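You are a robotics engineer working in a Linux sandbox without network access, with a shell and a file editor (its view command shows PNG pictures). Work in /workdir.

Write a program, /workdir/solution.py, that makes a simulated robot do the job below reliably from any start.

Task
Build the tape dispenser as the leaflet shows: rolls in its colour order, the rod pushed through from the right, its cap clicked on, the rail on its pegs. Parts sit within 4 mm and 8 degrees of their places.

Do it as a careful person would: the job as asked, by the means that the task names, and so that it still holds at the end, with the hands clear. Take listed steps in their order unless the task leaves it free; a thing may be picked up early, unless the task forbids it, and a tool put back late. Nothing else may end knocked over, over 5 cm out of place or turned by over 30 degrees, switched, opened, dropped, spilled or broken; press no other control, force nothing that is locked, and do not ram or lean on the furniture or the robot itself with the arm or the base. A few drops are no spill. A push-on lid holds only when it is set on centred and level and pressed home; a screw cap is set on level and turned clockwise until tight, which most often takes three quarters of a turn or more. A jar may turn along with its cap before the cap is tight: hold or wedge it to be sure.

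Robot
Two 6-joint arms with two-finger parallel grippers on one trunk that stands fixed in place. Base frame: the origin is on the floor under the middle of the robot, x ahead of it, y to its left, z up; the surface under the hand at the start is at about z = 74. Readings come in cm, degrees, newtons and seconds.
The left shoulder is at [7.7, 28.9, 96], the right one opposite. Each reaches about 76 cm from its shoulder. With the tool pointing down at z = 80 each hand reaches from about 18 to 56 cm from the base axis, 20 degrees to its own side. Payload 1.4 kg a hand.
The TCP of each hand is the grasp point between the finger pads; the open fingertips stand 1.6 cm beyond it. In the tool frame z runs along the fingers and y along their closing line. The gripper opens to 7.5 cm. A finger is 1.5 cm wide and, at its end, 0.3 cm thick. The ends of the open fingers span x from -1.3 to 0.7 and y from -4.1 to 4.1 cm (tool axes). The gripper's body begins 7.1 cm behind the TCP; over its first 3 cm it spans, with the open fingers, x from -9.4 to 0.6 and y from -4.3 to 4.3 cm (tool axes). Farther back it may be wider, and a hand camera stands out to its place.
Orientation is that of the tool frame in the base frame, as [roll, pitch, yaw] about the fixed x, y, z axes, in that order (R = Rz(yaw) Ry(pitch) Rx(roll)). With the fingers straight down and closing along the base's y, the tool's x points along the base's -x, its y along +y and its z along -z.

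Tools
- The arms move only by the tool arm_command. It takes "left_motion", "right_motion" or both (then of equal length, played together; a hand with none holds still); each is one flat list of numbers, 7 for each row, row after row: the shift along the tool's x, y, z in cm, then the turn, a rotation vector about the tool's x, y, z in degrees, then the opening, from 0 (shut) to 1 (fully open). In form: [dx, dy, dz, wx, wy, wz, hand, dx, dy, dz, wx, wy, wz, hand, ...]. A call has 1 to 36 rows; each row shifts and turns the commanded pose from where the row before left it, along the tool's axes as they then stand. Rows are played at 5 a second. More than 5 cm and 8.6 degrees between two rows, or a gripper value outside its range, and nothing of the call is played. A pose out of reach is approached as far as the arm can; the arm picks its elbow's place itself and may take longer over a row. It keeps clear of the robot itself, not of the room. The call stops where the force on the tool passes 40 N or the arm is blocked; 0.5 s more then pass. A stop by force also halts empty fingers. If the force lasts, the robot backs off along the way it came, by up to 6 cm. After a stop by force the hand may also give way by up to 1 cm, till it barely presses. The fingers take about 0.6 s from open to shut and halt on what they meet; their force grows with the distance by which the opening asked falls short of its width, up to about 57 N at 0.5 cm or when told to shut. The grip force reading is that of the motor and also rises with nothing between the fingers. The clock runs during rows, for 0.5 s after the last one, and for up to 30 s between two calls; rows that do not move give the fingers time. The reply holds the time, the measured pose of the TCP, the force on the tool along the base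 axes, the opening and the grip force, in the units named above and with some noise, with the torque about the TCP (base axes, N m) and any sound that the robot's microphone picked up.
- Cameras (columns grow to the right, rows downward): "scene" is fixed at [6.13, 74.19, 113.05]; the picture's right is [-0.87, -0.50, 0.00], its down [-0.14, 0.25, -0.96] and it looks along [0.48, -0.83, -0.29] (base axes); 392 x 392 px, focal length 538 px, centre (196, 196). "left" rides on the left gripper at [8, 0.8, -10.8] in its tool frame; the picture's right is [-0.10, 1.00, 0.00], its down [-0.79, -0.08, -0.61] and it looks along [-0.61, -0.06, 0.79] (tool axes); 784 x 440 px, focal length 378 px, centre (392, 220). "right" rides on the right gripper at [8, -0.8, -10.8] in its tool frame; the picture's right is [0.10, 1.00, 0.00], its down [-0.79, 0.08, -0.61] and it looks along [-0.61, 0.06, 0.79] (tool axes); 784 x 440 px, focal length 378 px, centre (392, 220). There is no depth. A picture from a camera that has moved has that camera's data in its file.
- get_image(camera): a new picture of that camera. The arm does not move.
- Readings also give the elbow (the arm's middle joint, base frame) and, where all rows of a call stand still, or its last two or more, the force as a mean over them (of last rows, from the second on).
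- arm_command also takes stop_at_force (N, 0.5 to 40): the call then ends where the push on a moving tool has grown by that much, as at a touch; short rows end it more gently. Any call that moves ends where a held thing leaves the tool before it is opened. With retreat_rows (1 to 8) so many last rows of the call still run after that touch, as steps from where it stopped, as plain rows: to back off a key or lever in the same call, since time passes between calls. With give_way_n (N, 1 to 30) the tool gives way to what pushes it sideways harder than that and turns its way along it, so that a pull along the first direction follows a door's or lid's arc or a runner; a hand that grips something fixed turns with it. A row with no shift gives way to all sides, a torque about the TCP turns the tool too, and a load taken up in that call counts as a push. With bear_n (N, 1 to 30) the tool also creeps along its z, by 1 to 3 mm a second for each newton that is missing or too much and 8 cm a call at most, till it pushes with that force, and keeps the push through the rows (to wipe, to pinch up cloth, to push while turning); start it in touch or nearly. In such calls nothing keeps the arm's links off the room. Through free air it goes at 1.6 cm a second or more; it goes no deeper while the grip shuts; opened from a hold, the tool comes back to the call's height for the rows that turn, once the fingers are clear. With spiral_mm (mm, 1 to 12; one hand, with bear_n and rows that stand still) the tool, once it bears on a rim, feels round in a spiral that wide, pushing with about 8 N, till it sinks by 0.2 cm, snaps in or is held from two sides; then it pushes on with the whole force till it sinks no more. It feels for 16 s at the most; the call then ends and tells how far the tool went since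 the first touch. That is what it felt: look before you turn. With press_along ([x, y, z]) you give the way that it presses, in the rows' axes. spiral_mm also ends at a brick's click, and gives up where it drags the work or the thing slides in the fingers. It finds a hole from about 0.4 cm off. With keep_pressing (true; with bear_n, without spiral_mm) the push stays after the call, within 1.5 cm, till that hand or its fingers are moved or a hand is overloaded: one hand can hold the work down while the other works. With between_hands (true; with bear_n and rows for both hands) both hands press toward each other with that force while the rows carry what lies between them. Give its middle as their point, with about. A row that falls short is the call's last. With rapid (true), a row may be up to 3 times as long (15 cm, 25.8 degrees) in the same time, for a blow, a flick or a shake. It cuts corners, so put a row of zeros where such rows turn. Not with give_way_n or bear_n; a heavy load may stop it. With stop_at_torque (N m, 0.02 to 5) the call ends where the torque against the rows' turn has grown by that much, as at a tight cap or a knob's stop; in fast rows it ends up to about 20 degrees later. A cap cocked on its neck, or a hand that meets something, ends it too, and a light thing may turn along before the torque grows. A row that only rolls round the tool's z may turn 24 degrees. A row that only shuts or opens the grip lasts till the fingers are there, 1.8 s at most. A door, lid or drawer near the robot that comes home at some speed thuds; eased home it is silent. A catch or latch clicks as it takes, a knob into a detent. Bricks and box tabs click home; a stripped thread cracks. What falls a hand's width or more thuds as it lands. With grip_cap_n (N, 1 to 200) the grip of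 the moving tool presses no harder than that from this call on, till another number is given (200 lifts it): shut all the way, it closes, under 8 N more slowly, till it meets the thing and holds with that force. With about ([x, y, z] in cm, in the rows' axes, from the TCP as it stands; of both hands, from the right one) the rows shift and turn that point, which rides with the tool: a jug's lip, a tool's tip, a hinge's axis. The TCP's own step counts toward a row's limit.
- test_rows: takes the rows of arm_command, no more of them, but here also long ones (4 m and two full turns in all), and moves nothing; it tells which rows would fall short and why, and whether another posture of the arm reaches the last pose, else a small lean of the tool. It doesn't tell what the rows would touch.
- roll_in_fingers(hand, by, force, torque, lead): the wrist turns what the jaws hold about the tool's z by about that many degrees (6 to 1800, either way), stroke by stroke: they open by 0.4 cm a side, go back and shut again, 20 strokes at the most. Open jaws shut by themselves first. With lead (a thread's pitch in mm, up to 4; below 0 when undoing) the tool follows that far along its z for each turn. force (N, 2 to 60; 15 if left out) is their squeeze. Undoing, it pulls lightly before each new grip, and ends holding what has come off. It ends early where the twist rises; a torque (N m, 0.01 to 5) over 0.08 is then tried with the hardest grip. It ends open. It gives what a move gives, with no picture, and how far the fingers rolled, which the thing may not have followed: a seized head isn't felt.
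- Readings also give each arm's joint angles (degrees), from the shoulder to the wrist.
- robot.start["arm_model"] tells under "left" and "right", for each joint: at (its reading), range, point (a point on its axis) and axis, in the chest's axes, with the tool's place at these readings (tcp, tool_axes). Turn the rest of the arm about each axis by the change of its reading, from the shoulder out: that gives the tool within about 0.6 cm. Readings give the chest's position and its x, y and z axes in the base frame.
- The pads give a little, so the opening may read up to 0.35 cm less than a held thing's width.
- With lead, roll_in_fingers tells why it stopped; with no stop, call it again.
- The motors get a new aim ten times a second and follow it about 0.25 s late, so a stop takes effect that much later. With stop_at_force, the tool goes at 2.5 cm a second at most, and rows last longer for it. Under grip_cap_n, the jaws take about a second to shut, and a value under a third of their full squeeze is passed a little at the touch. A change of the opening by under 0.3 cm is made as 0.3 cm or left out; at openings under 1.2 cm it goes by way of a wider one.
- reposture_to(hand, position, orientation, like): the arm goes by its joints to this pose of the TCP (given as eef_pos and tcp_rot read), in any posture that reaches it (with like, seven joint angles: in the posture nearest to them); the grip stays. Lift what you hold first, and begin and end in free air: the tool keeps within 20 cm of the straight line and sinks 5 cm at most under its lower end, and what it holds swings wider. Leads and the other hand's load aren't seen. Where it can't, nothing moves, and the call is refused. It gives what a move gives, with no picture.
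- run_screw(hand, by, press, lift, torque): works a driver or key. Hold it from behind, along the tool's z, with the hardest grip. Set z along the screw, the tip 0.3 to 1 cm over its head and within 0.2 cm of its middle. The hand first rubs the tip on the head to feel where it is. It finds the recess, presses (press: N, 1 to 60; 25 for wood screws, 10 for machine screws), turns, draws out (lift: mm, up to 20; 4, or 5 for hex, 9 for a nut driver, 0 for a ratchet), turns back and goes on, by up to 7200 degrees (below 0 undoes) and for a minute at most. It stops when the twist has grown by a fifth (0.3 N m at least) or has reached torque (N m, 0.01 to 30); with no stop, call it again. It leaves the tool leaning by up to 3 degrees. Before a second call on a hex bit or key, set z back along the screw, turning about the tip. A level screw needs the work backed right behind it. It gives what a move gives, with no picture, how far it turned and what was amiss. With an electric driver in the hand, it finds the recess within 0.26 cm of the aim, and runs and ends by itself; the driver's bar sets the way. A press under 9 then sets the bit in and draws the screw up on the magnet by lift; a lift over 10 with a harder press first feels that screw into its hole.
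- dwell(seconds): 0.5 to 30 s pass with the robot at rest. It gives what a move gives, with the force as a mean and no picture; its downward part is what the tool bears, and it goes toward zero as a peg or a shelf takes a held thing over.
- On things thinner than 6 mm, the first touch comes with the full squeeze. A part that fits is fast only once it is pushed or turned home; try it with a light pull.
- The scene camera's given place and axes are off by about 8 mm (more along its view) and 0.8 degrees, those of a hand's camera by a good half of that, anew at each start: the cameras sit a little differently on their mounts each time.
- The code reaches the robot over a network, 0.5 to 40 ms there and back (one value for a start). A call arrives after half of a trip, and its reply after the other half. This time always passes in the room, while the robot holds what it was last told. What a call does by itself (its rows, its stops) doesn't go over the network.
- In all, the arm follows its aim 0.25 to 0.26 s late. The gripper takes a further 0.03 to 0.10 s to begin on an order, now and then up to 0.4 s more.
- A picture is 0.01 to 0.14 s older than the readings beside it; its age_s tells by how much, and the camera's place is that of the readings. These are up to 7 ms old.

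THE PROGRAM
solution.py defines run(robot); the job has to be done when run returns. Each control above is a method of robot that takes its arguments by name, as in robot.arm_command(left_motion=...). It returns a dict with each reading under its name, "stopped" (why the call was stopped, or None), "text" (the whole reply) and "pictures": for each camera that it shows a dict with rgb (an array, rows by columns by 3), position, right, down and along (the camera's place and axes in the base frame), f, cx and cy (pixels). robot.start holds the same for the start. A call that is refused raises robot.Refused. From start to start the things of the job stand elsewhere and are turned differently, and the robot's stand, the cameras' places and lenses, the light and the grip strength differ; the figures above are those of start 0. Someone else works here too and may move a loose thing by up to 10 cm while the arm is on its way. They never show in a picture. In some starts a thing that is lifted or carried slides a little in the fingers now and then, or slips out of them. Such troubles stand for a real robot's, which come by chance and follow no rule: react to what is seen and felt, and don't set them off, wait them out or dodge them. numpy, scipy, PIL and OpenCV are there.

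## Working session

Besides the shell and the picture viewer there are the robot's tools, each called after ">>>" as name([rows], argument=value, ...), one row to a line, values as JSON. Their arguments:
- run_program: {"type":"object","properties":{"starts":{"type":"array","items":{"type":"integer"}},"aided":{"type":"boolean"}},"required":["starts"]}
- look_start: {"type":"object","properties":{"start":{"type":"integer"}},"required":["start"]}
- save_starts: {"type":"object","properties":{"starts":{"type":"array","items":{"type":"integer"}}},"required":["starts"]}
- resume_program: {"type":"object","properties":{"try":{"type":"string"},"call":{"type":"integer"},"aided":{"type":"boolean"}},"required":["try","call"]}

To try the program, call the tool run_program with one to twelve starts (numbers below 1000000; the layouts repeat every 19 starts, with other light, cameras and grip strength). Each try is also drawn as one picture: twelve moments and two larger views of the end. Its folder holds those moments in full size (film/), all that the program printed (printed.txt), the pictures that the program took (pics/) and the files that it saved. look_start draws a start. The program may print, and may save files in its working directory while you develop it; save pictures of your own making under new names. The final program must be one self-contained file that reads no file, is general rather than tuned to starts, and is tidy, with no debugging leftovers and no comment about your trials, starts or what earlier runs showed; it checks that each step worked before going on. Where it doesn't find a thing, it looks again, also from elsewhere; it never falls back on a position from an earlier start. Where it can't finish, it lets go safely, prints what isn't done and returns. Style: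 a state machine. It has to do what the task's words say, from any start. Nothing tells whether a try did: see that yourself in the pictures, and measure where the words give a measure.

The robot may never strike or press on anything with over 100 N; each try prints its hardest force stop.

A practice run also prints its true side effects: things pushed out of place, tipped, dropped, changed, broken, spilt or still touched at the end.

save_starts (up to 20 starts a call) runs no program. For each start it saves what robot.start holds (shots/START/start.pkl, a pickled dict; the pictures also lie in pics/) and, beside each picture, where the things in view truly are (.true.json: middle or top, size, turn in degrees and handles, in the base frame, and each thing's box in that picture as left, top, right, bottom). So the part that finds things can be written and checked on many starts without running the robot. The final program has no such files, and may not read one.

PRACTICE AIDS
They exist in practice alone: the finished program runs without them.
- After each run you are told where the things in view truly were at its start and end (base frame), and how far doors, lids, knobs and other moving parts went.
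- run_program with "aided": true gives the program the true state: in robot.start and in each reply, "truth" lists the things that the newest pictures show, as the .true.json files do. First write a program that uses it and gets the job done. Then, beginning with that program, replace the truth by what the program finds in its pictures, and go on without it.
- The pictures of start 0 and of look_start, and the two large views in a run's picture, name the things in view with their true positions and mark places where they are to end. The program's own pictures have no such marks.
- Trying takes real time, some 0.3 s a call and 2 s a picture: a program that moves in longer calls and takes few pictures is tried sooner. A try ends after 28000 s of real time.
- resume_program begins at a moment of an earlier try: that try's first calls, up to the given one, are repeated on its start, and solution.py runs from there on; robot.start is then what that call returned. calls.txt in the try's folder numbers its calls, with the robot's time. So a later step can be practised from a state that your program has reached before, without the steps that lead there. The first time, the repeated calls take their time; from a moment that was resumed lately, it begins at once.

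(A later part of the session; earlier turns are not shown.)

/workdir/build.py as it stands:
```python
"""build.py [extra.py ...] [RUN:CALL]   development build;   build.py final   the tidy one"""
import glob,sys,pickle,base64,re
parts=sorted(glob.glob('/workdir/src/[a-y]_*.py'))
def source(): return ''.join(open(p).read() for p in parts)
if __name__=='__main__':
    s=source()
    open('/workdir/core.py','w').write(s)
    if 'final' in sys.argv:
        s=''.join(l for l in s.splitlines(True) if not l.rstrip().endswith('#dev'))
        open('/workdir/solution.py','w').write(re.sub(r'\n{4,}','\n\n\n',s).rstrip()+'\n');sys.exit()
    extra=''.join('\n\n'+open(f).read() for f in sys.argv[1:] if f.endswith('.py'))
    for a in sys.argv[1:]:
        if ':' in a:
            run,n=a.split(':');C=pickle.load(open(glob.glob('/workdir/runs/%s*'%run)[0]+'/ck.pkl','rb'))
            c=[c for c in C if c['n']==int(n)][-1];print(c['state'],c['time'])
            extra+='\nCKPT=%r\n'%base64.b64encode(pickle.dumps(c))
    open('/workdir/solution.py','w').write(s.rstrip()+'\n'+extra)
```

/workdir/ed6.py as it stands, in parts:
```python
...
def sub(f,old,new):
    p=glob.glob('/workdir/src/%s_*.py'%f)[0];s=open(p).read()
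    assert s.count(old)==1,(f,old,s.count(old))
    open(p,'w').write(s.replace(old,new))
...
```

```bash
cd /workdir; cp -r src src_bak9; python3 - <<'E'
from ed6 import sub
sub('j','((0, 0.1), (0, 0.35), (0, -0.2), (0.3, 0.1), (-0.3, 0.1))','((0, 0.18), (0, 0.38), (0, -0.1), (0.25, 0.2), (-0.25, 0.2))')
E
python3 build.py final && python3 lint.py; wc solution.py; awk 'length>120' solution.py; grep -n "note(\|tru(\|checkpoint\|open(\|pickle\|#dev\|LOG" solution.py; sed -n 1,520p solution.py
```

```text
unused local candidates score
undefined set() 2332 lines
  2332  14753 116777 solution.py
"""Builds the washi tape dispenser from its leaflet with two soft arms.

All lengths are in cm. Work is done in the frame of the blue board: origin in the middle of
its top, x away from the robot, y to the left. The board's printed grid gives the true pose
of a hand camera in every picture, and the parts are located by fitting their outlines.
"""
import collections
import contextlib
import itertools

import cv2
import numpy as np
from scipy.spatial import ConvexHull

EYE = np.eye(3)
X, Y, Z = EYE


class Trouble(Exception):
    """A step did not work; the state machine looks again and decides what to do."""


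# ---------------------------------------------------------------- geometry

def cross(a, b):
    return np.array([a[1] * b[2] - a[2] * b[1], a[2] * b[0] - a[0] * b[2], a[0] * b[1] - a[1] * b[0]])


def unit(v):
    return v / max(np.linalg.norm(v), 1e-12)


def turn(w):
    """Rotation matrix of a rotation vector in radians."""
    return cv2.Rodrigues(np.asarray(w, float))[0]


def rotvec(R):
    w = np.array([R[2, 1] - R[1, 2], R[0, 2] - R[2, 0], R[1, 0] - R[0, 1]]) / 2
    s, c = np.linalg.norm(w), (np.trace(R) - 1) / 2
    if s < 1e-3 and c < 0:
        return cv2.Rodrigues(np.ascontiguousarray(R))[0].ravel()
    return w * (np.arctan2(s, c) / s if s > 1e-9 else 1.0)


def frame(R=EYE, p=(0, 0, 0)):
    T = np.eye(4)
    T[:3, :3], T[:3, 3] = R, p
    return T


def shift(x=0.0, y=0.0, z=0.0):
    return frame(p=(x, y, z))


def spin(axis, degrees):
    return frame(turn(np.asarray(axis) * np.radians(degrees)))


def flat(x, y, yaw, z=0.0):
    return shift(x, y, z) @ spin(Z, yaw)


def inverse(T):
    return frame(T[:3, :3].T, -T[:3, :3].T @ T[:3, 3])


def apply(T, points):
    return np.asarray(points, float) @ T[:3, :3].T + T[:3, 3]


def difference(A, B):
    """Shift and rotation vector, in the outer axes, that take pose A to pose B."""
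    return np.concatenate([B[:3, 3] - A[:3, 3], rotvec(B[:3, :3] @ A[:3, :3].T)])


def nudge(T, d):
    return frame(turn(d[3:]) @ T[:3, :3], T[:3, 3] + d[:3])


def apart(A, B):
    """Distance in cm and angle in degrees between two poses."""
    d = difference(A, B)
    return np.linalg.norm(d[:3]), np.degrees(np.linalg.norm(d[3:]))


def between(A, B, speed):
    """Poses on the straight way from A to B, one for each row of a move at that speed in cm/s."""
    way, (far, angle) = difference(A, B), apart(A, B)
    return [nudge(A, s * way) for s in np.linspace(0, 1, int(max(far * 5 / speed, angle / 4)) + 2)[1:]]


def yaw_of(T):
    return np.degrees(np.arctan2(-T[0, 1], T[1, 1]))


def levelled(T):
    """The pose turned about its own y axis till its x axis is level."""
    return T @ spin(Y, np.degrees(np.arctan2(T[2, 0], T[2, 2])))


def wrap(degrees, period=360.0):
    return (degrees + period / 2) % period - period / 2


def angle_about(axis, a, b):
    return np.arctan2(axis @ cross(a, b), a @ b - (a @ axis) * (b @ axis))


def square_up(M):
    u, _, v = np.linalg.svd(np.asarray(M, float))
    return u @ v


def box(x, y, z):
    return np.array(list(itertools.product(x, y, z)), float)


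def ring(radius, y, count=24, centre=(0.0, 0.0)):
    """Points of a circle about an axis along y."""
    a = np.arange(count) * 2 * np.pi / count
    return np.c_[centre[0] + radius * np.cos(a), np.full(count, y), centre[1] + radius * np.sin(a)]


def drum(radius, y0, y1, count=24):
    return np.vstack([ring(radius, y0, count), ring(radius, y1, count)])


class Solid:
    """A convex body."""

    def __init__(self, points):
        points = np.asarray(points, float)
        hull = ConvexHull(points)
        self.points = points[hull.vertices]
        self.planes = np.unique(hull.equations.round(5), axis=0)
        self.centre = self.points.mean(0)
        self.radius = np.linalg.norm(self.points - self.centre, axis=1).max()
        edges = [points[hull.simplices[i, k - 1]] - points[hull.simplices[i, k - 2]]
                 for i, row in enumerate(hull.neighbors) for k, j in enumerate(row)
                 if hull.equations[i, :3] @ hull.equations[j, :3] < 0.9999]
        directions = []
        for edge in map(unit, sorted(edges, key=lambda e: -e @ e)):
            if len(directions) < 6 and all(abs(edge @ d) < 0.999 for d in directions):
                directions.append(edge)
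        self.directions = np.array(directions)

    def gap(self, other, pose):
        """Lower bound of the distance to another body at a pose in this one's frame; negative in overlap."""
        R = pose[:3, :3]
        crossed = np.cross(self.directions[:, None], other.directions @ R.T).reshape(-1, 3)
        lengths = np.linalg.norm(crossed, axis=1)
        points = apply(pose, other.points)
        axes = np.vstack([self.planes[:, :3], other.planes[:, :3] @ R.T, unit(points.mean(0) - self.centre),
                          crossed[lengths > 0.05] / lengths[lengths > 0.05, None]])
        mine, theirs = self.points @ axes.T, points @ axes.T
        return max((theirs.min(0) - mine.max(0)).max(), (mine.min(0) - theirs.max(0)).max())

    def blocks(self, eye, points, margin):
        """Which of the sight lines from the eye to the points pass through the body."""
        height = self.planes[:, :3] @ eye + self.planes[:, 3] - margin
        rate = (points - eye) @ self.planes[:, :3].T
        t = -height / np.where(np.abs(rate) < 1e-9, 1e-9, rate)
        enter = np.where(rate < 0, t, 0).max(1)
        leave = np.where(rate >= 0, t, 1).min(1)
        return enter < leave


def clearance(these, those, enough=3.0):
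    """The least distance between two lists of (solid, pose), or `enough` if it is more."""
    if not these or not those:
        return enough
    a, b = (np.array([[*apply(T, s.centre), s.radius] for s, T in group]) for group in (these, those))
    bounds = np.linalg.norm(a[:, None, :3] - b[:, :3], axis=2) - a[:, None, 3] - b[:, 3]
    least = enough
    for i, j in zip(*np.unravel_index(np.argsort(bounds, axis=None), bounds.shape)):
        if bounds[i, j] >= least:
            break
        relative = inverse(these[i][1]) @ those[j][1]
        for one, other, T in ((these[i][0], those[j][0], relative), (those[j][0], these[i][0], inverse(relative))):
            if (one.planes @ np.r_[apply(T, other.centre), 1]).max() - other.radius >= least:
                break
        else:
            least = min(least, these[i][0].gap(those[j][0], relative))
    return least


# ---------------------------------------------------------------- arm model

JOINTS = [0, 1, 3, 4, 5, 6]


class Kinematics:
    """The arm as its motors know it, in the robot's base frame; angles in degrees."""

    def __init__(self, start, hand):
        model = start["arm_model"][hand]
        chest = frame(square_up(np.array(start["chest axes"]).T), start["chest position"])
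        self.at = np.array(model["at"], float)[JOINTS]
        self.limits = np.array(model["range"], float)[JOINTS]
        self.points = apply(chest, model["point"])[JOINTS]
        self.axes = np.array([unit(chest[:3, :3] @ model["axis"][j]) for j in JOINTS])
        self.tool = chest @ frame(square_up(np.array(model["tool_axes"]).T), model["tcp"])
        point, axis = self.points[5], self.axes[5]
        self.wrist = point + axis * ((self.points[4] - point) @ axis)
        self.wrist_in_tool = apply(inverse(self.tool), self.wrist)

    def chain(self, q):
        """The tool's pose and a point and the axis of every joint."""
        R, t, points, axes = EYE, np.zeros(3), [], []
        for point, axis, angle in zip(self.points, self.axes, np.radians(q - self.at)):
            points.append(R @ point + t)
            axes.append(R @ axis)
            R = R @ turn(axis * angle)
            t = points[-1] - R @ point
        return frame(R, t) @ self.tool, np.array(points), np.array(axes)

    def forward(self, q):
        return self.chain(q)[0]

    def jacobian(self, q):
        """Tool shift (cm) and turn (radians) for each degree of each joint."""
        T, points, axes = self.chain(q)
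        return np.radians(np.vstack([np.cross(axes, T[:3, 3] - points).T, axes.T]))

    def inverse(self, T):
        """Joint angles with the elbow up, or None if the pose is too far."""
        p, (up, pitch, _, _, sway, roll) = self.points, self.axes
        wrist = apply(T, self.wrist_in_tool)
        swing = angle_about(up, self.wrist - p[0], wrist - p[0])
        back = turn(-up * swing)
        wrist = p[0] + back @ (wrist - p[0])
        D = back @ T[:3, :3] @ self.tool[:3, :3].T
        side = pitch @ cross(sway, roll)
        lean = (np.arcsin(np.clip(pitch @ D @ roll, -1, 1)) - np.arcsin(pitch @ roll)) * np.sign(side)
        leaned = turn(sway * lean)
        total = angle_about(pitch, leaned @ roll, D @ roll)
        pitched = turn(pitch * total)
        twist = angle_about(roll, sway, (pitched @ leaned).T @ D @ sway)
        reach = wrist - pitched @ (self.wrist - p[3]) - p[1]
        upper, fore = p[2] - p[1], p[3] - p[2]
        bend = (reach @ reach - upper @ upper - fore @ fore) / (2 * np.linalg.norm(upper) * np.linalg.norm(fore))
        if abs(bend) > 1:
            return None
        rest = angle_about(pitch, upper, fore)
        elbow = np.sign(rest) * np.arccos(bend) - rest
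        shoulder = angle_about(pitch, upper + turn(pitch * elbow) @ fore, reach)
        q = self.at + np.degrees([swing, shoulder, elbow, total - shoulder - elbow, lean, twist])
        middle = self.limits.mean(1)
        return middle + wrap(q - middle)


class Calibration:
    """Where the hand truly is for given motor angles, learnt from the camera's fixes on the board.

    Its unknowns are the joints' zero errors, their sag under gravity, their play and the
    board's place. What they leave unexplained at the newest fix is applied near that fix.
    """

    MEAN = np.array([0] * 6 + [0.0, 0.3, 0.4, 0.3, 0.3, 0.0] + [0.18, 0, 0, 0, 0.04, 0.04] + [0] * 4, float)
    SPREAD = np.array([0.7, 1, 2, 2.5, 2.5, 4] + [0.01, 0.3, 0.4, 0.4, 0.4, 0.01] + [0.06, 0.02, 0.02, 0.02, 0.05, 0.05]
                      + [1.5, 1.5, 0.3, 2])
    NOISE = np.array([0.12, 0.12, 0.1, 0.005, 0.005, 0.004])
    GATE = 60   # the largest misfit that these unknowns explain

    def __init__(self, kinematics, board):
        self.kin = kinematics
        self.value = self.MEAN.copy()
        self.value[18:21] = board
        self.cov = np.diag(self.SPREAD ** 2)
        self.anchor, self.rest = None, np.zeros(6)

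    def gravity(self, q):
        T, points, axes = self.kin.chain(q)
        centres = [points[1:3].mean(0), points[2:4].mean(0), points[4], points[5] + 5 * T[:3, 2]]
        torque = np.zeros(6)
        for centre, mass, last in zip(centres, (1.0, 0.8, 0.5, 0.9), (1, 2, 3, 5)):
            arm = centre - points[:last + 1]
            torque[:last + 1] += 0.0981 * mass * (arm[:, 0] * axes[:last + 1, 1] - arm[:, 1] * axes[:last + 1, 0])
        return (torque - [0, 6, 4.7, 0.4, 0, 0]) * [1, 0.2, 1, 1, 1, 1]

    @staticmethod
    def board(value):
        return flat(value[18], value[19], value[21], value[20])

    @property
    def robot(self):
        """The robot's base frame in the board's frame."""
        return inverse(self.board(self.value))

    @staticmethod
    def offsets(value, gravity, side):
        return value[:6] + value[6:12] * gravity - value[12:18] * side

    def modelled(self, q, side, value=None, gravity=None):
        value = self.value if value is None else value
        gravity = self.gravity(q) if gravity is None else gravity
        return inverse(self.board(value)) @ self.kin.forward(q + self.offsets(value, gravity, side))

    def local(self, T):
        if self.anchor is None:
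            return np.zeros(6)
        far, angle = apart(self.anchor, T)
        return self.rest * np.exp(-(far / 20) ** 2 - (angle / 60) ** 2)

    def pose(self, q, side):
        T = self.modelled(q, side)
        return nudge(T, self.local(T))

    def joints(self, T, side=0.0):
        q = self.kin.inverse(self.board(self.value) @ nudge(T, -self.local(T)))
        return None if q is None else q - self.offsets(self.value, self.gravity(q), side)

    def linear(self, q, side):
        gravity = self.gravity(q)
        T = self.modelled(q, side, self.value, gravity)
        steps = np.eye(len(self.value)) * 0.01
        return T, np.array([difference(T, self.modelled(q, side, self.value + s, gravity)) for s in steps]).T / 0.01

    def misfit(self, q, side, poses):
        """Squared Mahalanobis distance of each of these true poses from the expected one."""
        T, H = self.linear(q, side)
        weight = np.linalg.inv(H @ self.cov @ H.T + np.diag((1.5 * self.NOISE) ** 2))
        errors = np.array([difference(T, P) for P in poses])
        return np.einsum("ni,ij,nj->n", errors, weight, errors)

    def learn(self, q, side, true):
        before = self.value.copy()
        if self.misfit(q, side, [true])[0] > self.GATE:   # the board has been pushed
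            self.cov[18:, 18:] += np.diag([5.0, 5.0, 0.0, 6.0]) ** 2
        for _ in range(2):
            T, H = self.linear(q, side)
            gain = self.cov @ H.T @ np.linalg.inv(H @ self.cov @ H.T + np.diag(self.NOISE ** 2))
            self.value = before + gain @ (difference(T, true) + H @ (self.value - before))
        self.cov = self.cov - gain @ H @ self.cov
        self.cov = (self.cov + self.cov.T) / 2

    def pin(self, q, side, true):
        self.anchor, self.rest = true, difference(self.modelled(q, side), true)


# ---------------------------------------------------------------- pictures

GRID = 2.0
BOARD = np.array([17.0, 43.0])
MAT_COLOUR = np.array([101.0, 120.0, 158.0])


def ground(points):
    """The level of the board, or of the table round it, under these points."""
    return -0.8 * (np.abs(points[..., :2]) > BOARD + 0.5).any(-1)


def sample(image, uv):
    """Bilinear samples at pixel coordinates; zero outside the picture."""
    points = (uv.reshape(-1, 2) - 0.5).clip(-9999, 9999).astype(np.float32)
    padded = np.zeros((-(-max(len(points), 1) // 1000) * 1000, 2), np.float32)
    padded[:len(points)] = points
    out = cv2.remap(image, padded.reshape(-1, 1000, 2), None, cv2.INTER_LINEAR, borderValue=0)
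    channels = image.shape[2:]
    return out.reshape((-1,) + channels)[:len(points)].reshape(uv.shape[:-1] + channels).astype(np.float32)


def ramp(value, low, high):
    return np.clip((value - low) / (high - low), 0, 1)


def square(size):
    return np.ones((size, size), np.uint8)


def band(value, low, high, soft):
    return ramp(value, low - soft, low + soft) * (1 - ramp(value, high - soft, high + soft))


def mat_gain(raw, otherwise):
    """The factors that give the mat about its standard colour, or those given if too little of it shows."""
    small = cv2.GaussianBlur(raw.astype(np.float32), (0, 0), 2)[::4, ::4].reshape(-1, 3) + 1
    r, g, b = small.T
    mat = (b > 1.18 * r) & (b > 1.08 * g) & (g > 0.97 * r) & (g < 1.5 * r) & (b > 20)
    if mat.any():
        blueness = np.log(b / r)
        mat &= (blueness > 0.63 * np.percentile(blueness[mat], 75)) & (b > 0.5 * np.percentile(b[mat], 85))
    if mat.sum() < 300:
        return otherwise
    gain = (MAT_COLOUR + 1) / np.median(small[mat], axis=0)
    return np.float32(gain[1] * (gain / gain[1]) ** 0.6)


class Shades:
    """The colours of a picture, scaled by a gain."""

    def __init__(self, raw, gain):
        self.raw = raw.astype(np.float32)
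        r, g, b = cv2.split(np.log(cv2.GaussianBlur(self.raw * gain, (0, 0), 1.0) + 8))
        self.warm, self.tint, self.light = r - b, r + b - 2 * g, g - float(np.log(MAT_COLOUR[1] + 8))
        self.hue, self.chroma = np.degrees(np.arctan2(self.tint, self.warm)), np.hypot(self.tint, self.warm)

    def hued(self, low, high, chroma):
        half = (high - low) / 2
        outside = ramp(np.abs(wrap(self.hue - low - half)), half - 3, half + 3)
        return (1 - outside) * ramp(self.chroma, 0.8 * chroma, 1.2 * chroma)


COLOURS = {
    "mat": lambda s: s.hued(143, 179, 0.24) * (1 - ramp(s.chroma, 0.6, 0.7)) * ramp(s.light, -1.3, -1.0),
    "white": lambda s: band(s.warm, -0.17, 0.24, 0.05) * band(s.tint, -0.17, 0.14, 0.04) * ramp(s.light, -0.6, -0.3),
    "steel": lambda s: band(s.warm, -0.2, 0.4, 0.05) * band(s.tint, -0.17, 0.14, 0.04) * ramp(s.light, -0.6, -0.3),
    "wood": lambda s: np.max([s.hued(-22, 20, 0.25), 0.4 * s.hued(-42, 0, 0.25),   # a roll throws its colour on it
                              s.hued(-50, 20, 0.13) * ramp(s.raw[..., 0], 240, 250)], axis=0),
    "table": lambda s: ramp(s.warm, -0.1, 0.1),
    "glare": lambda s: np.maximum(ramp(s.light, 0.3, 0.5) * (1 - ramp(s.chroma, 0.15, 0.3)),
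                                  ramp(s.raw[..., 1], 238, 250)),
    "dark": lambda s: band(s.warm, -0.33, 0.33, 0.05) * (1 - ramp(s.light, 0.0, 0.25)),
    "red": lambda s: np.maximum(s.hued(26, 56, 0.42), 0.45 * s.hued(50, 70, 0.55)),    # in shade, red is like pink
    "pink": lambda s: np.maximum(s.hued(56, 93, 0.17), 0.45 * s.hued(40, 62, 0.55)),   # over wood, pink is like red
    "purple": lambda s: s.hued(95, 136, 0.24),
    "blue": lambda s: np.maximum(s.hued(180, 228, 0.2), s.hued(162, 200, 0.62)),
    "green": lambda s: s.hued(234, 292, 0.22),
    "yellow": lambda s: s.hued(298, 338, 0.2),
}


class View:
    """One picture of a hand camera, with the camera's pose and the fingers in front of it."""

    def __init__(self, picture, gain=1.0):
        self.raw = np.ascontiguousarray(np.asarray(picture["rgb"])[..., :3], np.uint8)
        self.f, self.centre = picture["f"], np.array([picture["cx"], picture["cy"]])
        self.size = np.array(self.raw.shape[1::-1])
        self.given = frame(square_up(np.array([picture[k] for k in ("right", "down", "along")]).T), picture["position"])
        self.pose, self.fixed, self.fingers, self.tool = None, False, [], None
        self.gain, self.uncovered = mat_gain(self.raw, gain), None
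        shades = Shades(self.raw, self.gain)
        self.maps = {colour: (255 * rule(shades) + 0.5).astype(np.uint8) for colour, rule in COLOURS.items()}

    def stand(self, tool, mount, width):
        """Sets the pose of the hand that took the picture."""
        self.tool, self.pose = tool, tool @ mount
        self.fingers = finger_solids(tool, width) + [(PALM, tool)]

    def map(self, colour):
        """How much each pixel looks like that material, from 0 to 1."""
        return self.maps[colour].astype(np.float32) / 255

    def likeness(self, colour, uv):
        """The same, at these pixel coordinates."""
        return sample(self.maps[colour], uv) / 255

    def rays(self, uv):
        return np.c_[(uv - self.centre) / self.f, np.ones(len(uv))]

    def project(self, points, pose=None):
        local = apply(inverse(self.pose if pose is None else pose), points)
        return self.centre + self.f * local[..., :2] / np.maximum(local[..., 2:], 0.5)

    def inside(self, uv, border=2):
        return ((uv > border) & (uv < self.size - border)).all(-1)

    def onto(self, uv, z, pose=None):
        """Where the sight lines of these pixels meet the level z."""
        pose = self.pose if pose is None else pose
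        rays = self.rays(uv) @ pose[:3, :3].T
        return pose[:3, 3] + rays * ((z - pose[2, 3]) / np.minimum(rays[:, 2], -1e-3))[:, None]

    def clear(self):
        """The pixels that the hands do not cover."""
        if self.uncovered is None:
            mask = np.ones(self.raw.shape[:2], np.uint8)
            for solid, T in self.fingers:
                points = apply(T, solid.points)
                if apply(inverse(self.pose), points)[:, 2].max() > 2:
                    cv2.fillConvexPoly(mask, cv2.convexHull(self.project(points).clip(-9999, 9999).astype(np.int32)), 0)
            self.uncovered = cv2.erode(mask, square(11))
        return self.uncovered

    def hidden(self, points, others=(), margin=0.12, fingers=True):
        """Which points lie behind the fingers or behind one of the (solid, pose) pairs."""
        eye, out = self.pose[:3, 3], np.zeros(len(points), bool)
        rays = points - eye
        rays = rays / np.linalg.norm(rays, axis=1, keepdims=True)
        for solid, T in itertools.chain(self.fingers if fingers else (), others):
            middle = apply(T, solid.centre) - eye
            close = middle @ middle - np.maximum(rays @ middle, 0) ** 2 < (solid.radius + 3 * abs(margin)) ** 2
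            if close.any():
                back = inverse(T)
                out[close] |= solid.blocks(apply(back, eye), apply(back, points[close]), margin)
        return out


def grid_points(view):
    """Sub-pixel points on the mat's thin bright lines, with the lines' normals."""
    mat = cv2.morphologyEx((view.map("mat") > 0.5).astype(np.uint8), cv2.MORPH_CLOSE, square(3))
    mat = cv2.erode(mat, square(7), borderValue=0) > 0
    if mat.sum() < 2000:
        return np.zeros((0, 2)), np.zeros((0, 2))
    grey = cv2.GaussianBlur(np.log(view.raw[..., :2].sum(2, np.float32) + 30), (0, 0), 1.1)
    gx, gy = (cv2.Sobel(grey, cv2.CV_32F, i, 1 - i) / 8 for i in (1, 0))
    xx, xy, yy = (cv2.Sobel(grey, cv2.CV_32F, i, 2 - i) / 4 for i in (2, 1, 0))
    angle = np.arctan2(cv2.GaussianBlur(2 * gx * gy, (0, 0), 3), cv2.GaussianBlur(gx * gx - gy * gy, (0, 0), 3)) / 2
    nx, ny = np.cos(angle), np.sin(angle)
    crest = -(xx * nx * nx + 2 * xy * nx * ny + yy * ny * ny)
    offset = (gx * nx + gy * ny) / np.maximum(crest, 1e-6)
    on = mat & (crest > max(2.6 * np.median(np.abs((xx - yy)[mat])), 0.002)) & (np.abs(offset) < 0.6)
    rows, columns = np.nonzero(on)
    normals = np.c_[nx[on], ny[on]]
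    return np.c_[columns, rows] + 0.5 + normals * offset[on][:, None], normals


def grid_fix(view, guess):
    """The camera's pose from the grid, true up to whole cells; None if the grid is not clear."""
    uv, normals = grid_points(view)
    if len(uv) < 200:
        return None
    R, t, rays = guess[:3, :3], guess[:3, 3], view.rays(uv)
    planes = np.cross(rays, np.c_[-normals[:, 1], normals[:, 0], np.zeros(len(uv))])
    planes /= np.linalg.norm(planes, axis=1, keepdims=True)
    for scale in (0.2, 0.15, 0.1, 0.07, 0.05):
        turned = planes @ R.T
        along = np.abs(turned[:, :2]).argmin(1)
```

```bash
cd /workdir; sed -n 520,1010p solution.py
```

```text
        along = np.abs(turned[:, :2]).argmin(1)
        error, J = turned[np.arange(len(uv)), along], np.cross(turned, EYE[along])[:, 2]
        weighted = J / (1 + (error / scale) ** 2) ** 2
        R = turn(-Z * (weighted @ error) / (weighted @ J + 0.3)) @ R
    keep = (np.abs(error) < 0.17) & (rays @ R[2] < -0.3 * np.linalg.norm(rays, axis=1))
    rays, across = rays[keep], 1 - along[keep]
    if min((across == 0).sum(), (across == 1).sum()) < 50:
        return None
    index = np.arange(len(rays))
    few = np.concatenate([index[across == k][::max(1, (across == k).sum() // 350)] for k in (0, 1)])
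    heights = t[2] + np.arange(-2.5, 2.51, 0.1)

    def regularity(rotation):
        d = rays[few] @ rotation.T
        waves = np.exp(-2j * np.pi / GRID * heights[:, None] * d[np.arange(len(few)), across[few]] / d[:, 2])
        sums = np.array([waves[:, across[few] == k].mean(1) for k in (0, 1)])
        i = np.abs(sums).sum(0).argmax()
        return np.abs(sums[:, i]).sum(), rotation, heights[i], -np.angle(sums[:, i]) * GRID / 2 / np.pi

    def most_regular(rotations):
        return max(map(regularity, rotations), key=lambda result: result[0])

    for tilts in ((0,), np.arange(-4, 5) * 0.026):
        best = most_regular(turn([a, b, 0]) @ R for a in tilts for b in tilts)
        for step in (0.02, 0.01, 0.005):
            for _ in range(4):
                tried = most_regular(turn(s * step * a) @ best[1] for a in EYE for s in (1, -1))
                if tried[0] <= best[0]:
                    break
                best = tried
        if best[0] > 1.7:
            break
    _, R, height, phase = best
    t = np.r_[phase + GRID * np.round((t[:2] - phase) / GRID), height]
    for scale in (5, 4, 3, 2, 1.5, 1, 0.7, 0.5, 0.5):
        d = rays @ R.T
        on_line = t - d * (t[2] / d[:, 2])[:, None]
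        on_line[index, across] = np.round(on_line[index, across] / GRID) * GRID
        direction = EYE[1 - across]
        planes = np.cross(on_line - t, direction)
        pixels = view.f / np.linalg.norm((planes @ R)[:, :2], axis=1)
        error = (planes * d).sum(1) * pixels
        J = np.c_[-np.cross(direction, d), np.cross(d, planes)] * pixels[:, None]
        weighted = J.T / (1 + (error / scale) ** 2) ** 2
        information = weighted @ J + np.diag([1, 1, 1, 100, 100, 100])
        step = -np.linalg.solve(information, weighted @ error)
        t, R = t + step[:3], turn(step[3:]) @ R
    good = np.abs(error) < 1
    clear = min(good[across == k].mean() for k in (0, 1)) > 0.6
    if not clear or np.sqrt(np.diag(np.linalg.inv(information))[:3].max()) > 0.1:
        return None
    return frame(R, t)


def edge_cells(view, pose):
    """By how many cells the pose is off along x and along y, where a rim of the board shows it."""
    mat = cv2.morphologyEx(view.map("mat"), cv2.MORPH_CLOSE, square(3)) * view.clear()
    table = view.map("table") * view.clear()
    _, labels, stats, _ = cv2.connectedComponentsWithStats((cv2.erode(mat, square(7)) > 0.5).astype(np.uint8))
    u, v = np.meshgrid(np.arange(4, view.size[0], 8), np.arange(4, view.size[1], 8))
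    solid = (labels[v, u] > 0) & (stats[labels[v, u], 4] > 2500)
    ground = view.onto(np.c_[u[solid], v[solid]], 0, pose)
    ground = ground[np.linalg.norm(ground - pose[:3, 3], axis=1) < 3 * pose[2, 3]]
    cells = [None, None]
    for k in (0, 1) if len(ground) > 50 else ():
        best = 8.0
        run = np.arange(ground[:, 1 - k].min(), ground[:, 1 - k].max(), 0.5)
        for sign in (1, -1):
            outer = np.sort(sign * ground[:, k])[-4]
            for rim in 1 + GRID * (np.floor((outer - 1) / GRID) + np.arange(3)):
                points = np.zeros((3, len(run), 3))
                points[..., 1 - k], points[..., k] = run, sign * (rim + np.array([[-0.45], [0.45], [1.5]]))
                uv = view.project(points, pose)
                length = 0.5 * (sample(mat, uv[0]) * (1 - sample(mat, uv[1])) * sample(table, uv[2]) > 0.5).sum()
                if length > best:
                    best, cells[k] = length, int(round(sign * (BOARD[k] - rim) / GRID))
    return cells


# ---------------------------------------------------------------- fitting outlines

def along_path(points, spacing):
    """Evenly spaced points of a polyline, with its direction at each."""
    points = np.asarray(points, float)
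    steps = np.diff(points, axis=0)
    lengths = np.maximum(np.linalg.norm(steps, axis=1), 1e-9)
    ends = np.cumsum(lengths)
    count = max(int(ends[-1] / spacing), 1)
    at = (np.arange(count) + 0.5) * ends[-1] / count
    i = np.searchsorted(ends, at)
    directions = steps[i] / lengths[i, None]
    return points[i + 1] - directions * (ends[i] - at)[:, None], directions


def closed(points):
    return np.vstack([points, points[:1]])


class Shape:
    """A rigid part: convex bodies, and borders of its faces that show as edges.

    A border is a polyline and its face's normal; the face lies to the left of it. The colour
    is one for all, or one for each outlined body.
    """

    def __init__(self, colour, bodies, outlined=(), borders=(), spacing=0.3):
        self.colours, self.spacing = (colour,) if isinstance(colour, str) else colour, spacing
        self.solids = [Solid(points) for points in bodies]
        self.outlined = [self.solids[i] for i in outlined]
        self.points = np.vstack([solid.points for solid in self.solids])
        self.borders = np.zeros((0, 4, 3))
        for path, normal in borders:
            points, directions = along_path(path, spacing)
            normals = np.tile(np.asarray(normal, float), (len(points), 1))
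            rows = np.stack([points, directions, np.cross(normals, directions), normals], 1)
            self.borders = np.vstack([self.borders, rows])

    def at(self, pose):
        return [(solid, pose) for solid in self.solids]

    def edges(self, view, pose, others):
        """Visible edge points in the part's frame, their outward picture normals and their body (-1 on borders)."""
        eye = apply(inverse(pose), view.pose[:3, 3])
        sight = eye - self.borders[:, 0]
        facing = (sight * self.borders[:, 3]).sum(1) > 0.15 * np.linalg.norm(sight, axis=1)
        rows = [self.borders[facing, :3]]
        for solid in self.outlined:
            corners = view.project(apply(pose, solid.points)).astype(np.float32)
            hull = cv2.convexHull(corners, returnPoints=False).ravel()
            points, directions = along_path(closed(solid.points[hull]), self.spacing)
            rows.append(np.stack([points, directions, solid.centre - points], 1))
        points, directions, inward = np.vstack(rows).transpose(1, 0, 2)
        body = np.repeat(np.arange(len(rows)) - 1, [len(row) for row in rows])
        uv, ahead, within = (view.project(apply(pose, points + 0.01 * d)) for d in (0, directions, inward))
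        normals = (ahead - uv)[:, ::-1] * [1, -1]
        normals /= np.maximum(np.linalg.norm(normals, axis=1, keepdims=True), 1e-9)
        normals *= -np.sign(((within - uv) * normals).sum(1, keepdims=True))
        keep = view.inside(uv, 6) & (apply(inverse(view.pose) @ pose, points)[:, 2] > 2)
        if "steel" in self.colours:   # its underside mirrors the mat
            keep &= (body != self.colours.index("steel")) | (points * (1, 0, 1) @ pose[2, :3] > -0.2)
        if keep.any():
            world = apply(pose, points[keep])
            keep[keep] = ~view.hidden(world, others) & ~view.hidden(world, self.at(pose), -0.03, fingers=False)
        return points[keep], normals[keep], body[keep]


def edge_candidates(view, colours, uv, normals, body, reach):
    """Offsets along the normals at which the picture has an edge of that material, and their scores."""
    t = np.arange(-reach - 4, reach + 5)
    line = uv[:, None] + t[:, None] * normals[:, None]
    beside = 1.2 * normals[:, None, ::-1] * [1, -1]
    rgb = sum(sample(view.raw, line + k * beside) for k in (-1, 0, 1)) * view.gain / 3
    material = np.choose(body.clip(0, len(colours) - 1)[:, None], [view.likeness(c, line) for c in colours])
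    material = np.maximum(material, 0.6 * view.likeness("glare", line))

    def moved(values, *offsets):
        return sum(values[:, 4 + k:len(t) - 4 + k] for k in offsets) / len(offsets)

    slope = np.zeros(rgb.shape[:2])
    slope[:, 1:-1] = np.linalg.norm(rgb[:, 2:] - rgb[:, :-2], axis=2)
    before, here, after = (moved(slope, k) for k in (-1, 0, 1))
    step = np.linalg.norm(moved(rgb, 2, 3) - moved(rgb, -2, -3), axis=2)
    contrast = np.minimum(2 * here, step) / (moved(rgb, 0).mean(2) + 40)
    score = contrast ** 2 / (contrast ** 2 + 0.2 ** 2) * (0.15 + 0.85 * moved(material, -3, -4))
    score *= 1 - 0.5 * (body >= 0)[:, None] * moved(material, 3, 4)
    score *= (here >= before) & (here > after) & view.inside(line[:, 4:-4], 5)
    bend = np.maximum(2 * here - before - after, 1e-6).clip(np.abs(after - before))
    return t[4:-4] + 0.5 * (after - before) / bend, score


class Fit:
    """The pose at which a shape's edges match the pictures best, near an expected pose.

    The spread holds the expected error along (cm) and about (degrees) the shape's own axes through the pivot.
    Of the `count` edge points in sight, `support` is the share that the pictures bear out.
    """

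    def __init__(self, shape, expected, spread, views, others=(), pivot=(0, 0, 0)):
        self.shape, self.views, self.others, self.pivot = shape, views, others, np.array(pivot, float)
        self.scale = np.r_[spread[:3], np.radians(spread[3:])]
        self.pose, self.state = expected, np.zeros(6)
        self.support, self.count = 0.0, 0
        if self.measure(None):
            self.guess()
            self.refine((3, 2))
        if self.measure(6):
            self.refine((2, 1.3, 1))
        if self.measure(4):
            self.refine((1, 0.8, 0.8))
            self.count, self.support = len(self.J), float((self.matches(1.2)[1] > 0.2).mean())

    @property
    def sure(self):
        return self.count > 25 and self.support > 0.6

    @property
    def evidence(self):
        return self.count * (self.support - 0.5)

    def measure(self, reach):
        found = []
        for view in self.views:
            points, normals, body = self.shape.edges(view, self.pose, self.others)
            if len(points):
                T = inverse(view.pose) @ self.pose
                local = apply(T, points)
                pull = np.c_[normals, -(normals * local[:, :2]).sum(1) / local[:, 2]]
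                pull = pull * view.f / local[:, 2:] @ T[:3, :3]
                J = np.c_[pull, np.cross(points - self.pivot, pull)] * self.scale
                found.append((view, view.project(apply(self.pose, points)), normals, body, J))
        if sum(len(f[1]) for f in found) < 8:
            return False
        self.J, self.step = np.vstack([f[4] for f in found]), np.zeros(6)
        self.reach = reach or int(np.clip(2.5 * np.percentile(np.linalg.norm(self.J, axis=1), 80), 6, 45))
        candidates = [edge_candidates(f[0], self.shape.colours, *f[1:4], self.reach) for f in found]
        self.offsets, self.scores = (np.vstack(c) for c in zip(*candidates))
        return True

    def guess(self):
        """Random search over the whole spread, narrowing round the best matches."""
        random, few = np.random.default_rng(0), slice(None, None, 1 + len(self.J) // 250)
        J, scores, rows = self.J[few], self.scores[few], np.arange(len(self.J[few]))
        best, width = np.zeros((1, 6)), 1.2
        for blur in (self.reach / 7, self.reach / 12, self.reach / 20, 0):
            blur = max(blur, 1.2)
            shifts = np.arange(-int(2.5 * blur), int(2.5 * blur) + 1)
            padded = np.pad(scores, ((0, 0), (len(shifts), len(shifts))))
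            profile = np.max([np.roll(padded, k, 1) * np.exp(-0.5 * (k / blur) ** 2) for k in shifts], axis=0)
            parents = best[random.integers(len(best), size=1500)]
            tried = np.vstack([best, parents + width * random.normal(size=parents.shape)])
            tried *= self.scale > 0
            columns = np.rint(tried @ J.T + self.reach + len(shifts)).astype(int).clip(0, profile.shape[1] - 1)
            merit = profile[rows, columns].mean(1) - 0.006 * (tried ** 2).sum(1)
            best, width = tried[np.argsort(-merit)[:12]], width / 2.5
        self.step = best[0]

    def matches(self, width):
        misses = self.offsets - (self.J @ self.step)[:, None]
        value = self.scores * np.exp(-0.5 * (misses / width) ** 2)
        rows, best = np.arange(len(value)), value.argmax(1)
        return self.offsets[rows, best], value[rows, best]

    def refine(self, widths):
        for width in widths:
            targets, weights = self.matches(width)
            weighted = self.J.T * weights * 0.5
            self.step = np.linalg.solve(weighted @ self.J + np.eye(6), weighted @ targets - self.state)
        move = self.step * self.scale
        self.pose = self.pose @ frame(turn(move[3:]), move[:3] + self.pivot) @ shift(*-self.pivot)
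        self.state = self.state + self.step


# ---------------------------------------------------------------- the hand and the parts

OPEN = 7.5
FINGER_BACK = [(0.57, 0.3, 1.45), (0.57, 0.36, 0.92), (0.57, 0.6, -0.18), (0.57, 0.73, -0.88), (0.57, 0.95, -1.58),
               (0.57, 1.4, -2.58), (0.57, 1.8, -3.58), (0.57, 2.2, -4.58), (0.57, 2.42, -5.08)]
FINGER_BLADE = [(-0.68, 0.03, 1.5), (-1.08, 0.05, 1.12), (-1.53, 0.06, 0.59), (-2.18, 0.08, -0.03),
                (-2.73, 0.11, -0.73), (-3.38, 0.15, -1.38), (-4.08, 0.2, -2.23)]
FINGER = [[(x, y, z) for z, far, thick in levels for x, y in ((0.6, 0), (0.6, thick), (far, 0), (far, 0.3))]
          for levels in ([(1.6, -0.55, 0.3), (-1.2, -3.3, 0.8)],
                         [(-1.2, -3.3, 0.8), (-5.2, -7.0, 2.5), (-7.1, -9.4, 2.6)])]
FINGER_SOLIDS = {side: [Solid(np.array(points) * [1, side, 1]) for points in FINGER] for side in (1, -1)}
PALM = Solid(box((-9.4, 0.65), (-5.6, 5.6), (-10.5, -6.5)))
WRIST = Solid(apply(shift(x=-4.4) @ spin(X, 90), drum(3.8, -22, -10, 8)))
FOREARM = Solid(box((-26, 4), (-4, 4), (-5, 5)))
CAMERA = Solid(np.vstack([box((7.0, 10.2), (-2, 2), (-13.4, -10)), box((-2,), (-1, 1), (-13.4, -11.5))]))


def finger_solids(tool, width):
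    return [(solid, tool @ shift(y=side * width / 2)) for side in (1, -1) for solid in FINGER_SOLIDS[side]]


def hand_solids(tool, width):
    return finger_solids(tool, width) + [(PALM, tool), (WRIST, tool), (CAMERA, tool)]


def finger_outline(width):
    borders = []
    for side in (1, -1):
        back, blade = (np.array(path) * [1, side, 1] + side * width / 2 * Y for path in (FINGER_BACK, FINGER_BLADE))
        borders += [(back[::-side], X), (blade[::side], -side * Y)]
    return Shape("dark", [PALM.points - 9 * Z], borders=borders, spacing=0.15)


def bores(radius, half, sides=(1, -1)):
    return [(closed(ring(radius, side * half)[::side]), side * Y) for side in sides]


# Every part's frame has y along the rod and z up, as the part sits in the finished dispenser.
DECK, PITCH, AXIS_X, AXIS_Z, PEG_X, PEG_Y = 2.6, 3.42, 1.2, 5.12, -3.6, 7.5
TOP, ROLL_Z = AXIS_Z + 3.7, 5.02
SLOTS = PITCH * (2.5 - np.arange(6))
CRADLES = PITCH * (2 - np.arange(5))
ROD_SEAT, CAP_SEAT, RAIL_SEAT = shift(AXIS_X, -0.3, AXIS_Z), shift(AXIS_X, 9.95, AXIS_Z), shift(PEG_X, 0, DECK + 1.3)

# How far a part can be from where it is expected, along (cm) and about (degrees) its own axes.
LEAN, HINGE = (0.12, 0.04, 0.1, 4, 0.5, 0.5), (0, 0, -3.1)   # a divider in its slot, and the point it leans about
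STILL = (0.15, 0.15, 0, 0, 0, 0.7)                           # the base between two looks
ALONG = (0.1, 0.8, 0.02, 0, 0, 0.3)                          # a long part whose sides have been found
THREADED = (0.1, 0.4, 0.15, 0.4, 0, 0.4)                     # the rod in the holes
CAPPED = (0.1, 0.5, 0.15, 4, 0, 2)                           # the cap on the rod
CARRIED = (0.3, 0.3, 0.3, 1.5, 0, 1.5)                       # the rod in the other hand
CRADLED = (0.15, 0.25, 0.15, 2, 0, 2)                        # a roll between its dividers
SEATED = (0.1, 0.2, 0.1, 1.5, 1, 0.5)                        # any other part that is in its place
ADRIFT = (0.35, 0.35, 0.35, 1, 1, 1)                         # on top of that, in a picture that lacks the mat's grid


def base_shape():
    wings = [[(AXIS_X + side * x, y + d, DECK + z) for x, z in ((0.9, 0), (2.25, 1.25), (2.47, 1.0), (1.5, 0))
              for d in (-1.25, 1.25)] for y in CRADLES for side in (1, -1)]
    pegs = [box((PEG_X - 0.3, PEG_X + 0.3), (y - 0.3, y + 0.3), (DECK, 4.1)) for y in (PEG_Y, -PEG_Y)]
    rim, foot, edgewise = DECK + 0.07, 0.18, 0.17 * Z   # the foot of a wall shows even where the wall hardly does
    tops = ([(-1.75, -8.7), (-1.75, 8.7)], [(-1.75, 10), (-4.8, 10), (-4.8, -10), (-1.75, -10)],
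            [(4.15, -10), (4.8, -10), (4.8, 10), (4.15, 10)])
    borders = [([(x, y, rim) for x, y in path], Z) for path in tops]
    borders += [([(-4.8, 10, foot), (-4.8, -10, foot)], edgewise - X)]
    for side in (1, -1):
        end = [(4.8, 10, rim), (4.8, 10, foot), (-4.8, 10, foot), (-4.8, 10, rim)]
        borders += [(np.array(end) * [side, side, 1], edgewise + side * Y),
                    ([(AXIS_X + x * side, 10 * side, DECK - 0.02) for x in (2.9, -2.9)], Z)]
        borders += [([(AXIS_X + x * side, y + 0.35 * side, DECK) for x in (-0.8, 0.8)], Z) for y in SLOTS]
    return Shape("white", [box((-4.8, 4.8), (-10, 10), (0, DECK))] + wings + pegs, borders=borders)


def divider_shape():
    corner = 1.4 * np.array([(np.cos(a), np.sin(a)) for a in np.radians(np.arange(0, 91, 18))]) + (1.4, 2.3)
    body = [(side * x, y, z) for x, z in [*corner, (2.8, -3.7)] for side in (1, -1) for y in (-0.25, 0.25)]
    return Shape("wood", [body], outlined=[0], borders=bores(0.6, 0.25), spacing=0.15)


def roll_shape(colour):
    return Shape(colour, [drum(2.2, -1.25, 1.25, 32)], outlined=[0], borders=bores(1.67, 1.25), spacing=0.2)


BASE, DIVIDER = base_shape(), divider_shape()
CAP = Shape("red", [np.vstack([drum(1.2, -1.1, 0.95), ring(1.05, 1.1)])],
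            outlined=[0], borders=bores(0.5, 1.1, [-1, -1]), spacing=0.1)
RAIL = Shape("wood", [box((-0.7, 0.7), (-8.92, 8.92), (-1.3, 1.3)), box((-0.15, 0.15), (-8.8, 8.8), (1.3, 1.7))],
             outlined=[0])
ROD = Shape(("red", "steel"), [np.vstack([ring(1.05, -10.7), drum(1.2, -10.55, -8.52)]),
                               np.vstack([drum(0.5, -8.52, 10.1), ring(0.25, 10.7)])],
            outlined=[0, 1], spacing=0.2)
ROLL_COLOURS = ("pink", "yellow", "green", "blue", "purple")

# The ways in which each part can rest: its pose over the mat, the turns to try, and the error of such a guess.
HALF_TURN, FULL_TURN = np.arange(0, 180, 5), np.arange(0, 360, 5)
BASE_RESTS = [(shift(), HALF_TURN, (0.7, 0.7, 0, 0, 0, 4))]
DIVIDER_RESTS = [(shift(z=3.7), (0,), (0.8, 0.4, 0.03, 0.5, 0, 2)),
                 (shift(z=3.7), HALF_TURN[::3], (0.5, 0.4, 0.05, 5, 0, 6)),
                 (shift(z=0.25) @ spin(X, 90), FULL_TURN[::3], (0.4, 0.01, 0.4, 0.2, 8, 0.2)),
                 (shift(z=1.0) @ spin(X, 90), FULL_TURN[::3], (0.4, 0.4, 0.4, 6, 8, 6)),
                 (shift(z=4.0) @ spin(X, 90), FULL_TURN[::3], (0.4, 0.4, 0.4, 8, 8, 8)),
                 (shift(z=5.7), HALF_TURN[::3], (0.5, 0.5, 0.5, 12, 3, 6))]
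ROLL_RESTS = [(shift(z=2.4), (0,), (0.8, 0.4, 0.08, 0, 0, 3)),
              (shift(z=2.25), HALF_TURN[::3], (0.5, 0.4, 0.1, 0, 0, 9)),
              (shift(z=1.25) @ spin(X, 90), (0,), (0.4, 0.05, 0.4, 1, 0, 1)),
              (shift(z=2.2) @ spin(X, 90), (0,), (0.4, 0.5, 0.4, 15, 0, 15)),
              (shift(z=10.1) @ spin(X, 90), (0,), (0.4, 0.3, 0.4, 8, 0, 8))]
CAP_RESTS = [(shift(z=1.3), FULL_TURN[:18:3], (0.55, 0.4, 0.1, 0, 0, 12)),
             (shift(z=1.1) @ spin(X, 90), (0,), (0.4, 0.03, 0.4, 0, 0, 0))]
ROD_RESTS = [(shift(z=1.4), FULL_TURN, (0.5, 0.7, 0.02, 0.1, 0, 3)),
             (shift(z=0.87) @ spin(X, -2.1), FULL_TURN, (0.5, 0.7, 0.1, 1, 0, 3))]
RAIL_RESTS = [(shift(z=1.3), HALF_TURN, (0.5, 0.7, 0, 0, 0, 3)),
              (shift(z=0.7) @ spin(Y, 90), FULL_TURN, (0, 0.7, 0.5, 3, 0, 0))]


class Part:
    """A part and what is known of it: its pose on the board and, once built in, its seat on the base.

    Twins are the turns that leave it the same; guises those that leave its outline the same.
    `laid` tells in which of its rests it is put on the bare mat.
    """

    def __init__(self, name, shape, rests, twins=(), guises=(), rack=None, laid=0):
        self.name, self.shape, self.rests, self.laid = name, shape, rests, rests[laid]
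        self.rack = rack and box((-rack[0], rack[0]), (-rack[1], rack[1]), (0, rack[2]))
        self.twins, self.guises = [shift(), *twins], [shift(), *guises]
        self.pose, self.spread, self.seat, self.place, self.round = None, None, None, None, False

    def alike(self):
        """The poses that it may as well be said to have."""
        if self.round and abs(self.pose[2, 1]) > 0.7:
            return [self.pose @ spin(Y, angle) for angle in range(0, 360, 30)]
        return [(levelled(self.pose) if self.round else self.pose) @ twin for twin in self.twins]


# ---------------------------------------------------------------- one arm

FRICTION = np.array([0.23, 0.65, 0.56, 0.35, 0.43, 0.45])   # degrees by which each joint trails its aim
STIFFNESS = np.array([80.0, 80, 80, 11, 10, 10])            # N m per radian
FLEX = 0.022                                                 # cm for each newton that the motors do not see
HELD_UP = 6.0                                                # degrees of lag that no load explains
PLAY = 0.15
BOARD_GUESS = (36.0, 0.0, 74.8)


def tool_axes(yaw=0.0, pitch=0.0, roll=0.0):
    """Fingers down with the camera on the near side, then leaned forward, sideways and turned."""
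    return spin(Z, yaw) @ spin(X, roll) @ spin(Y, 180 - pitch)


def eased(count):
    return (1 - np.cos(np.pi * np.arange(1, count + 1) / count)) / 2


class Lag:
    """By how many degrees each joint trails its aim: a bias from loads, and friction against its motion."""

    SCATTER = np.array([0.05] * 3 + [0.0027] * 3)   # of the tool, from one stop to the next

    def __init__(self):
        self.bias, self.friction = np.zeros(6), FRICTION.copy()
        self.cov = np.diag(np.repeat([0.5, 0.12], 6)) ** 2

    def at(self, lead):
        return self.bias + self.friction * lead

    def lead(self, lag):
        return np.clip((lag - self.bias) / self.friction, -1, 1)

    def doubt(self, bias, friction=0.0):
        self.cov = self.cov + np.diag(np.repeat([bias, friction], 6)) ** 2

    def learn(self, lead, lag, jacobian):
        """Takes in the lag of the joints that were sliding when a move ended."""
        spread = np.linalg.pinv(jacobian) * self.SCATTER
        scatter, sliding = spread @ spread.T, np.abs(lead) == 1
        self.cov[:6, :6] += 0.2 * scatter
        H = np.c_[np.eye(6), np.diag(lead)][sliding]
        noise = (scatter + 0.002 * np.eye(6))[sliding][:, sliding]
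        gain = self.cov @ H.T @ np.linalg.inv(H @ self.cov @ H.T + noise)
        step = gain @ (lag - self.at(lead))[sliding]
        self.bias = self.bias + step[:6]
        self.friction = np.clip(self.friction + step[6:], 0.3 * FRICTION, 2.5 * FRICTION)
        self.cov = self.cov - gain @ H @ self.cov


def send(paths, **options):
    """Plays joint aims and openings on one arm or both; tells why the motion was cut short, if it was."""
    arms = list(paths)
    for first in range(0, len(paths[arms[0]]), 36):
        pieces = {arm: path[first:first + 36] for arm, path in paths.items()}
        reply = arms[0].robot.arm_command(**{arm.hand + "_motion": arm.rows(pieces[arm]) for arm in arms}, **options)
        for arm in arms:
            arm.aim, arm.opening = pieces[arm][-1]
            arm.read(reply)
        if reply["stopped"] or "short" in reply["text"]:
            for arm in arms:
                arm.resync()
            return reply["stopped"] or "fell short"
    return None


class Arm:
    """A hand with its camera. Poses are the true ones, in the board's frame."""

    def __init__(self, robot, hand):
        self.robot, self.hand, self.side = robot, hand, 1 if hand == "left" else -1
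        self.kin = Kinematics(robot.start, hand)
        self.cal = Calibration(self.kin, BOARD_GUESS)
        self.q, self.slack, self.lag = None, np.zeros(6), Lag()
        self.mount, self.gain = None, 1.0
        self.load, self.hold, self.grasp, self.origin = None, None, None, None
        self.read(robot.start)
        self.aim, self.opening = self.q, min(self.width, OPEN)

    def read(self, reply):
        roll, pitch, yaw = reply[self.hand + "_tcp_rot"]
        self.reading = shift(*reply[self.hand + "_eef_pos"]) @ spin(Z, yaw) @ spin(Y, pitch) @ spin(X, roll)
        rounded, q = np.array(reply[self.hand + "_joint angles"])[JOINTS], self.kin.inverse(self.reading)
        q = rounded if q is None or np.abs(q - rounded).max() > 3 else q
        if self.q is not None:
            self.slack = np.clip(self.slack + (q - self.q) / PLAY, -1, 1)
        self.q, self.reply, self.width = q, reply, reply[self.hand + "_gripper_width"]

    def resync(self):
        self.aim = self.q + self.lag.at(0)
        self.lag.doubt(0.5)

    @property
    def pose(self):
        return self.cal.pose(self.q, self.slack)

    def joints(self, pose):
        """Motor angles for a pose, or None if it is not well within reach."""
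        q = self.cal.joints(pose)
        if q is None or q[2] < 18 or (q < self.kin.limits[:, 0] + 3).any() or (q > self.kin.limits[:, 1] - 3).any():
            return None
        return q
```

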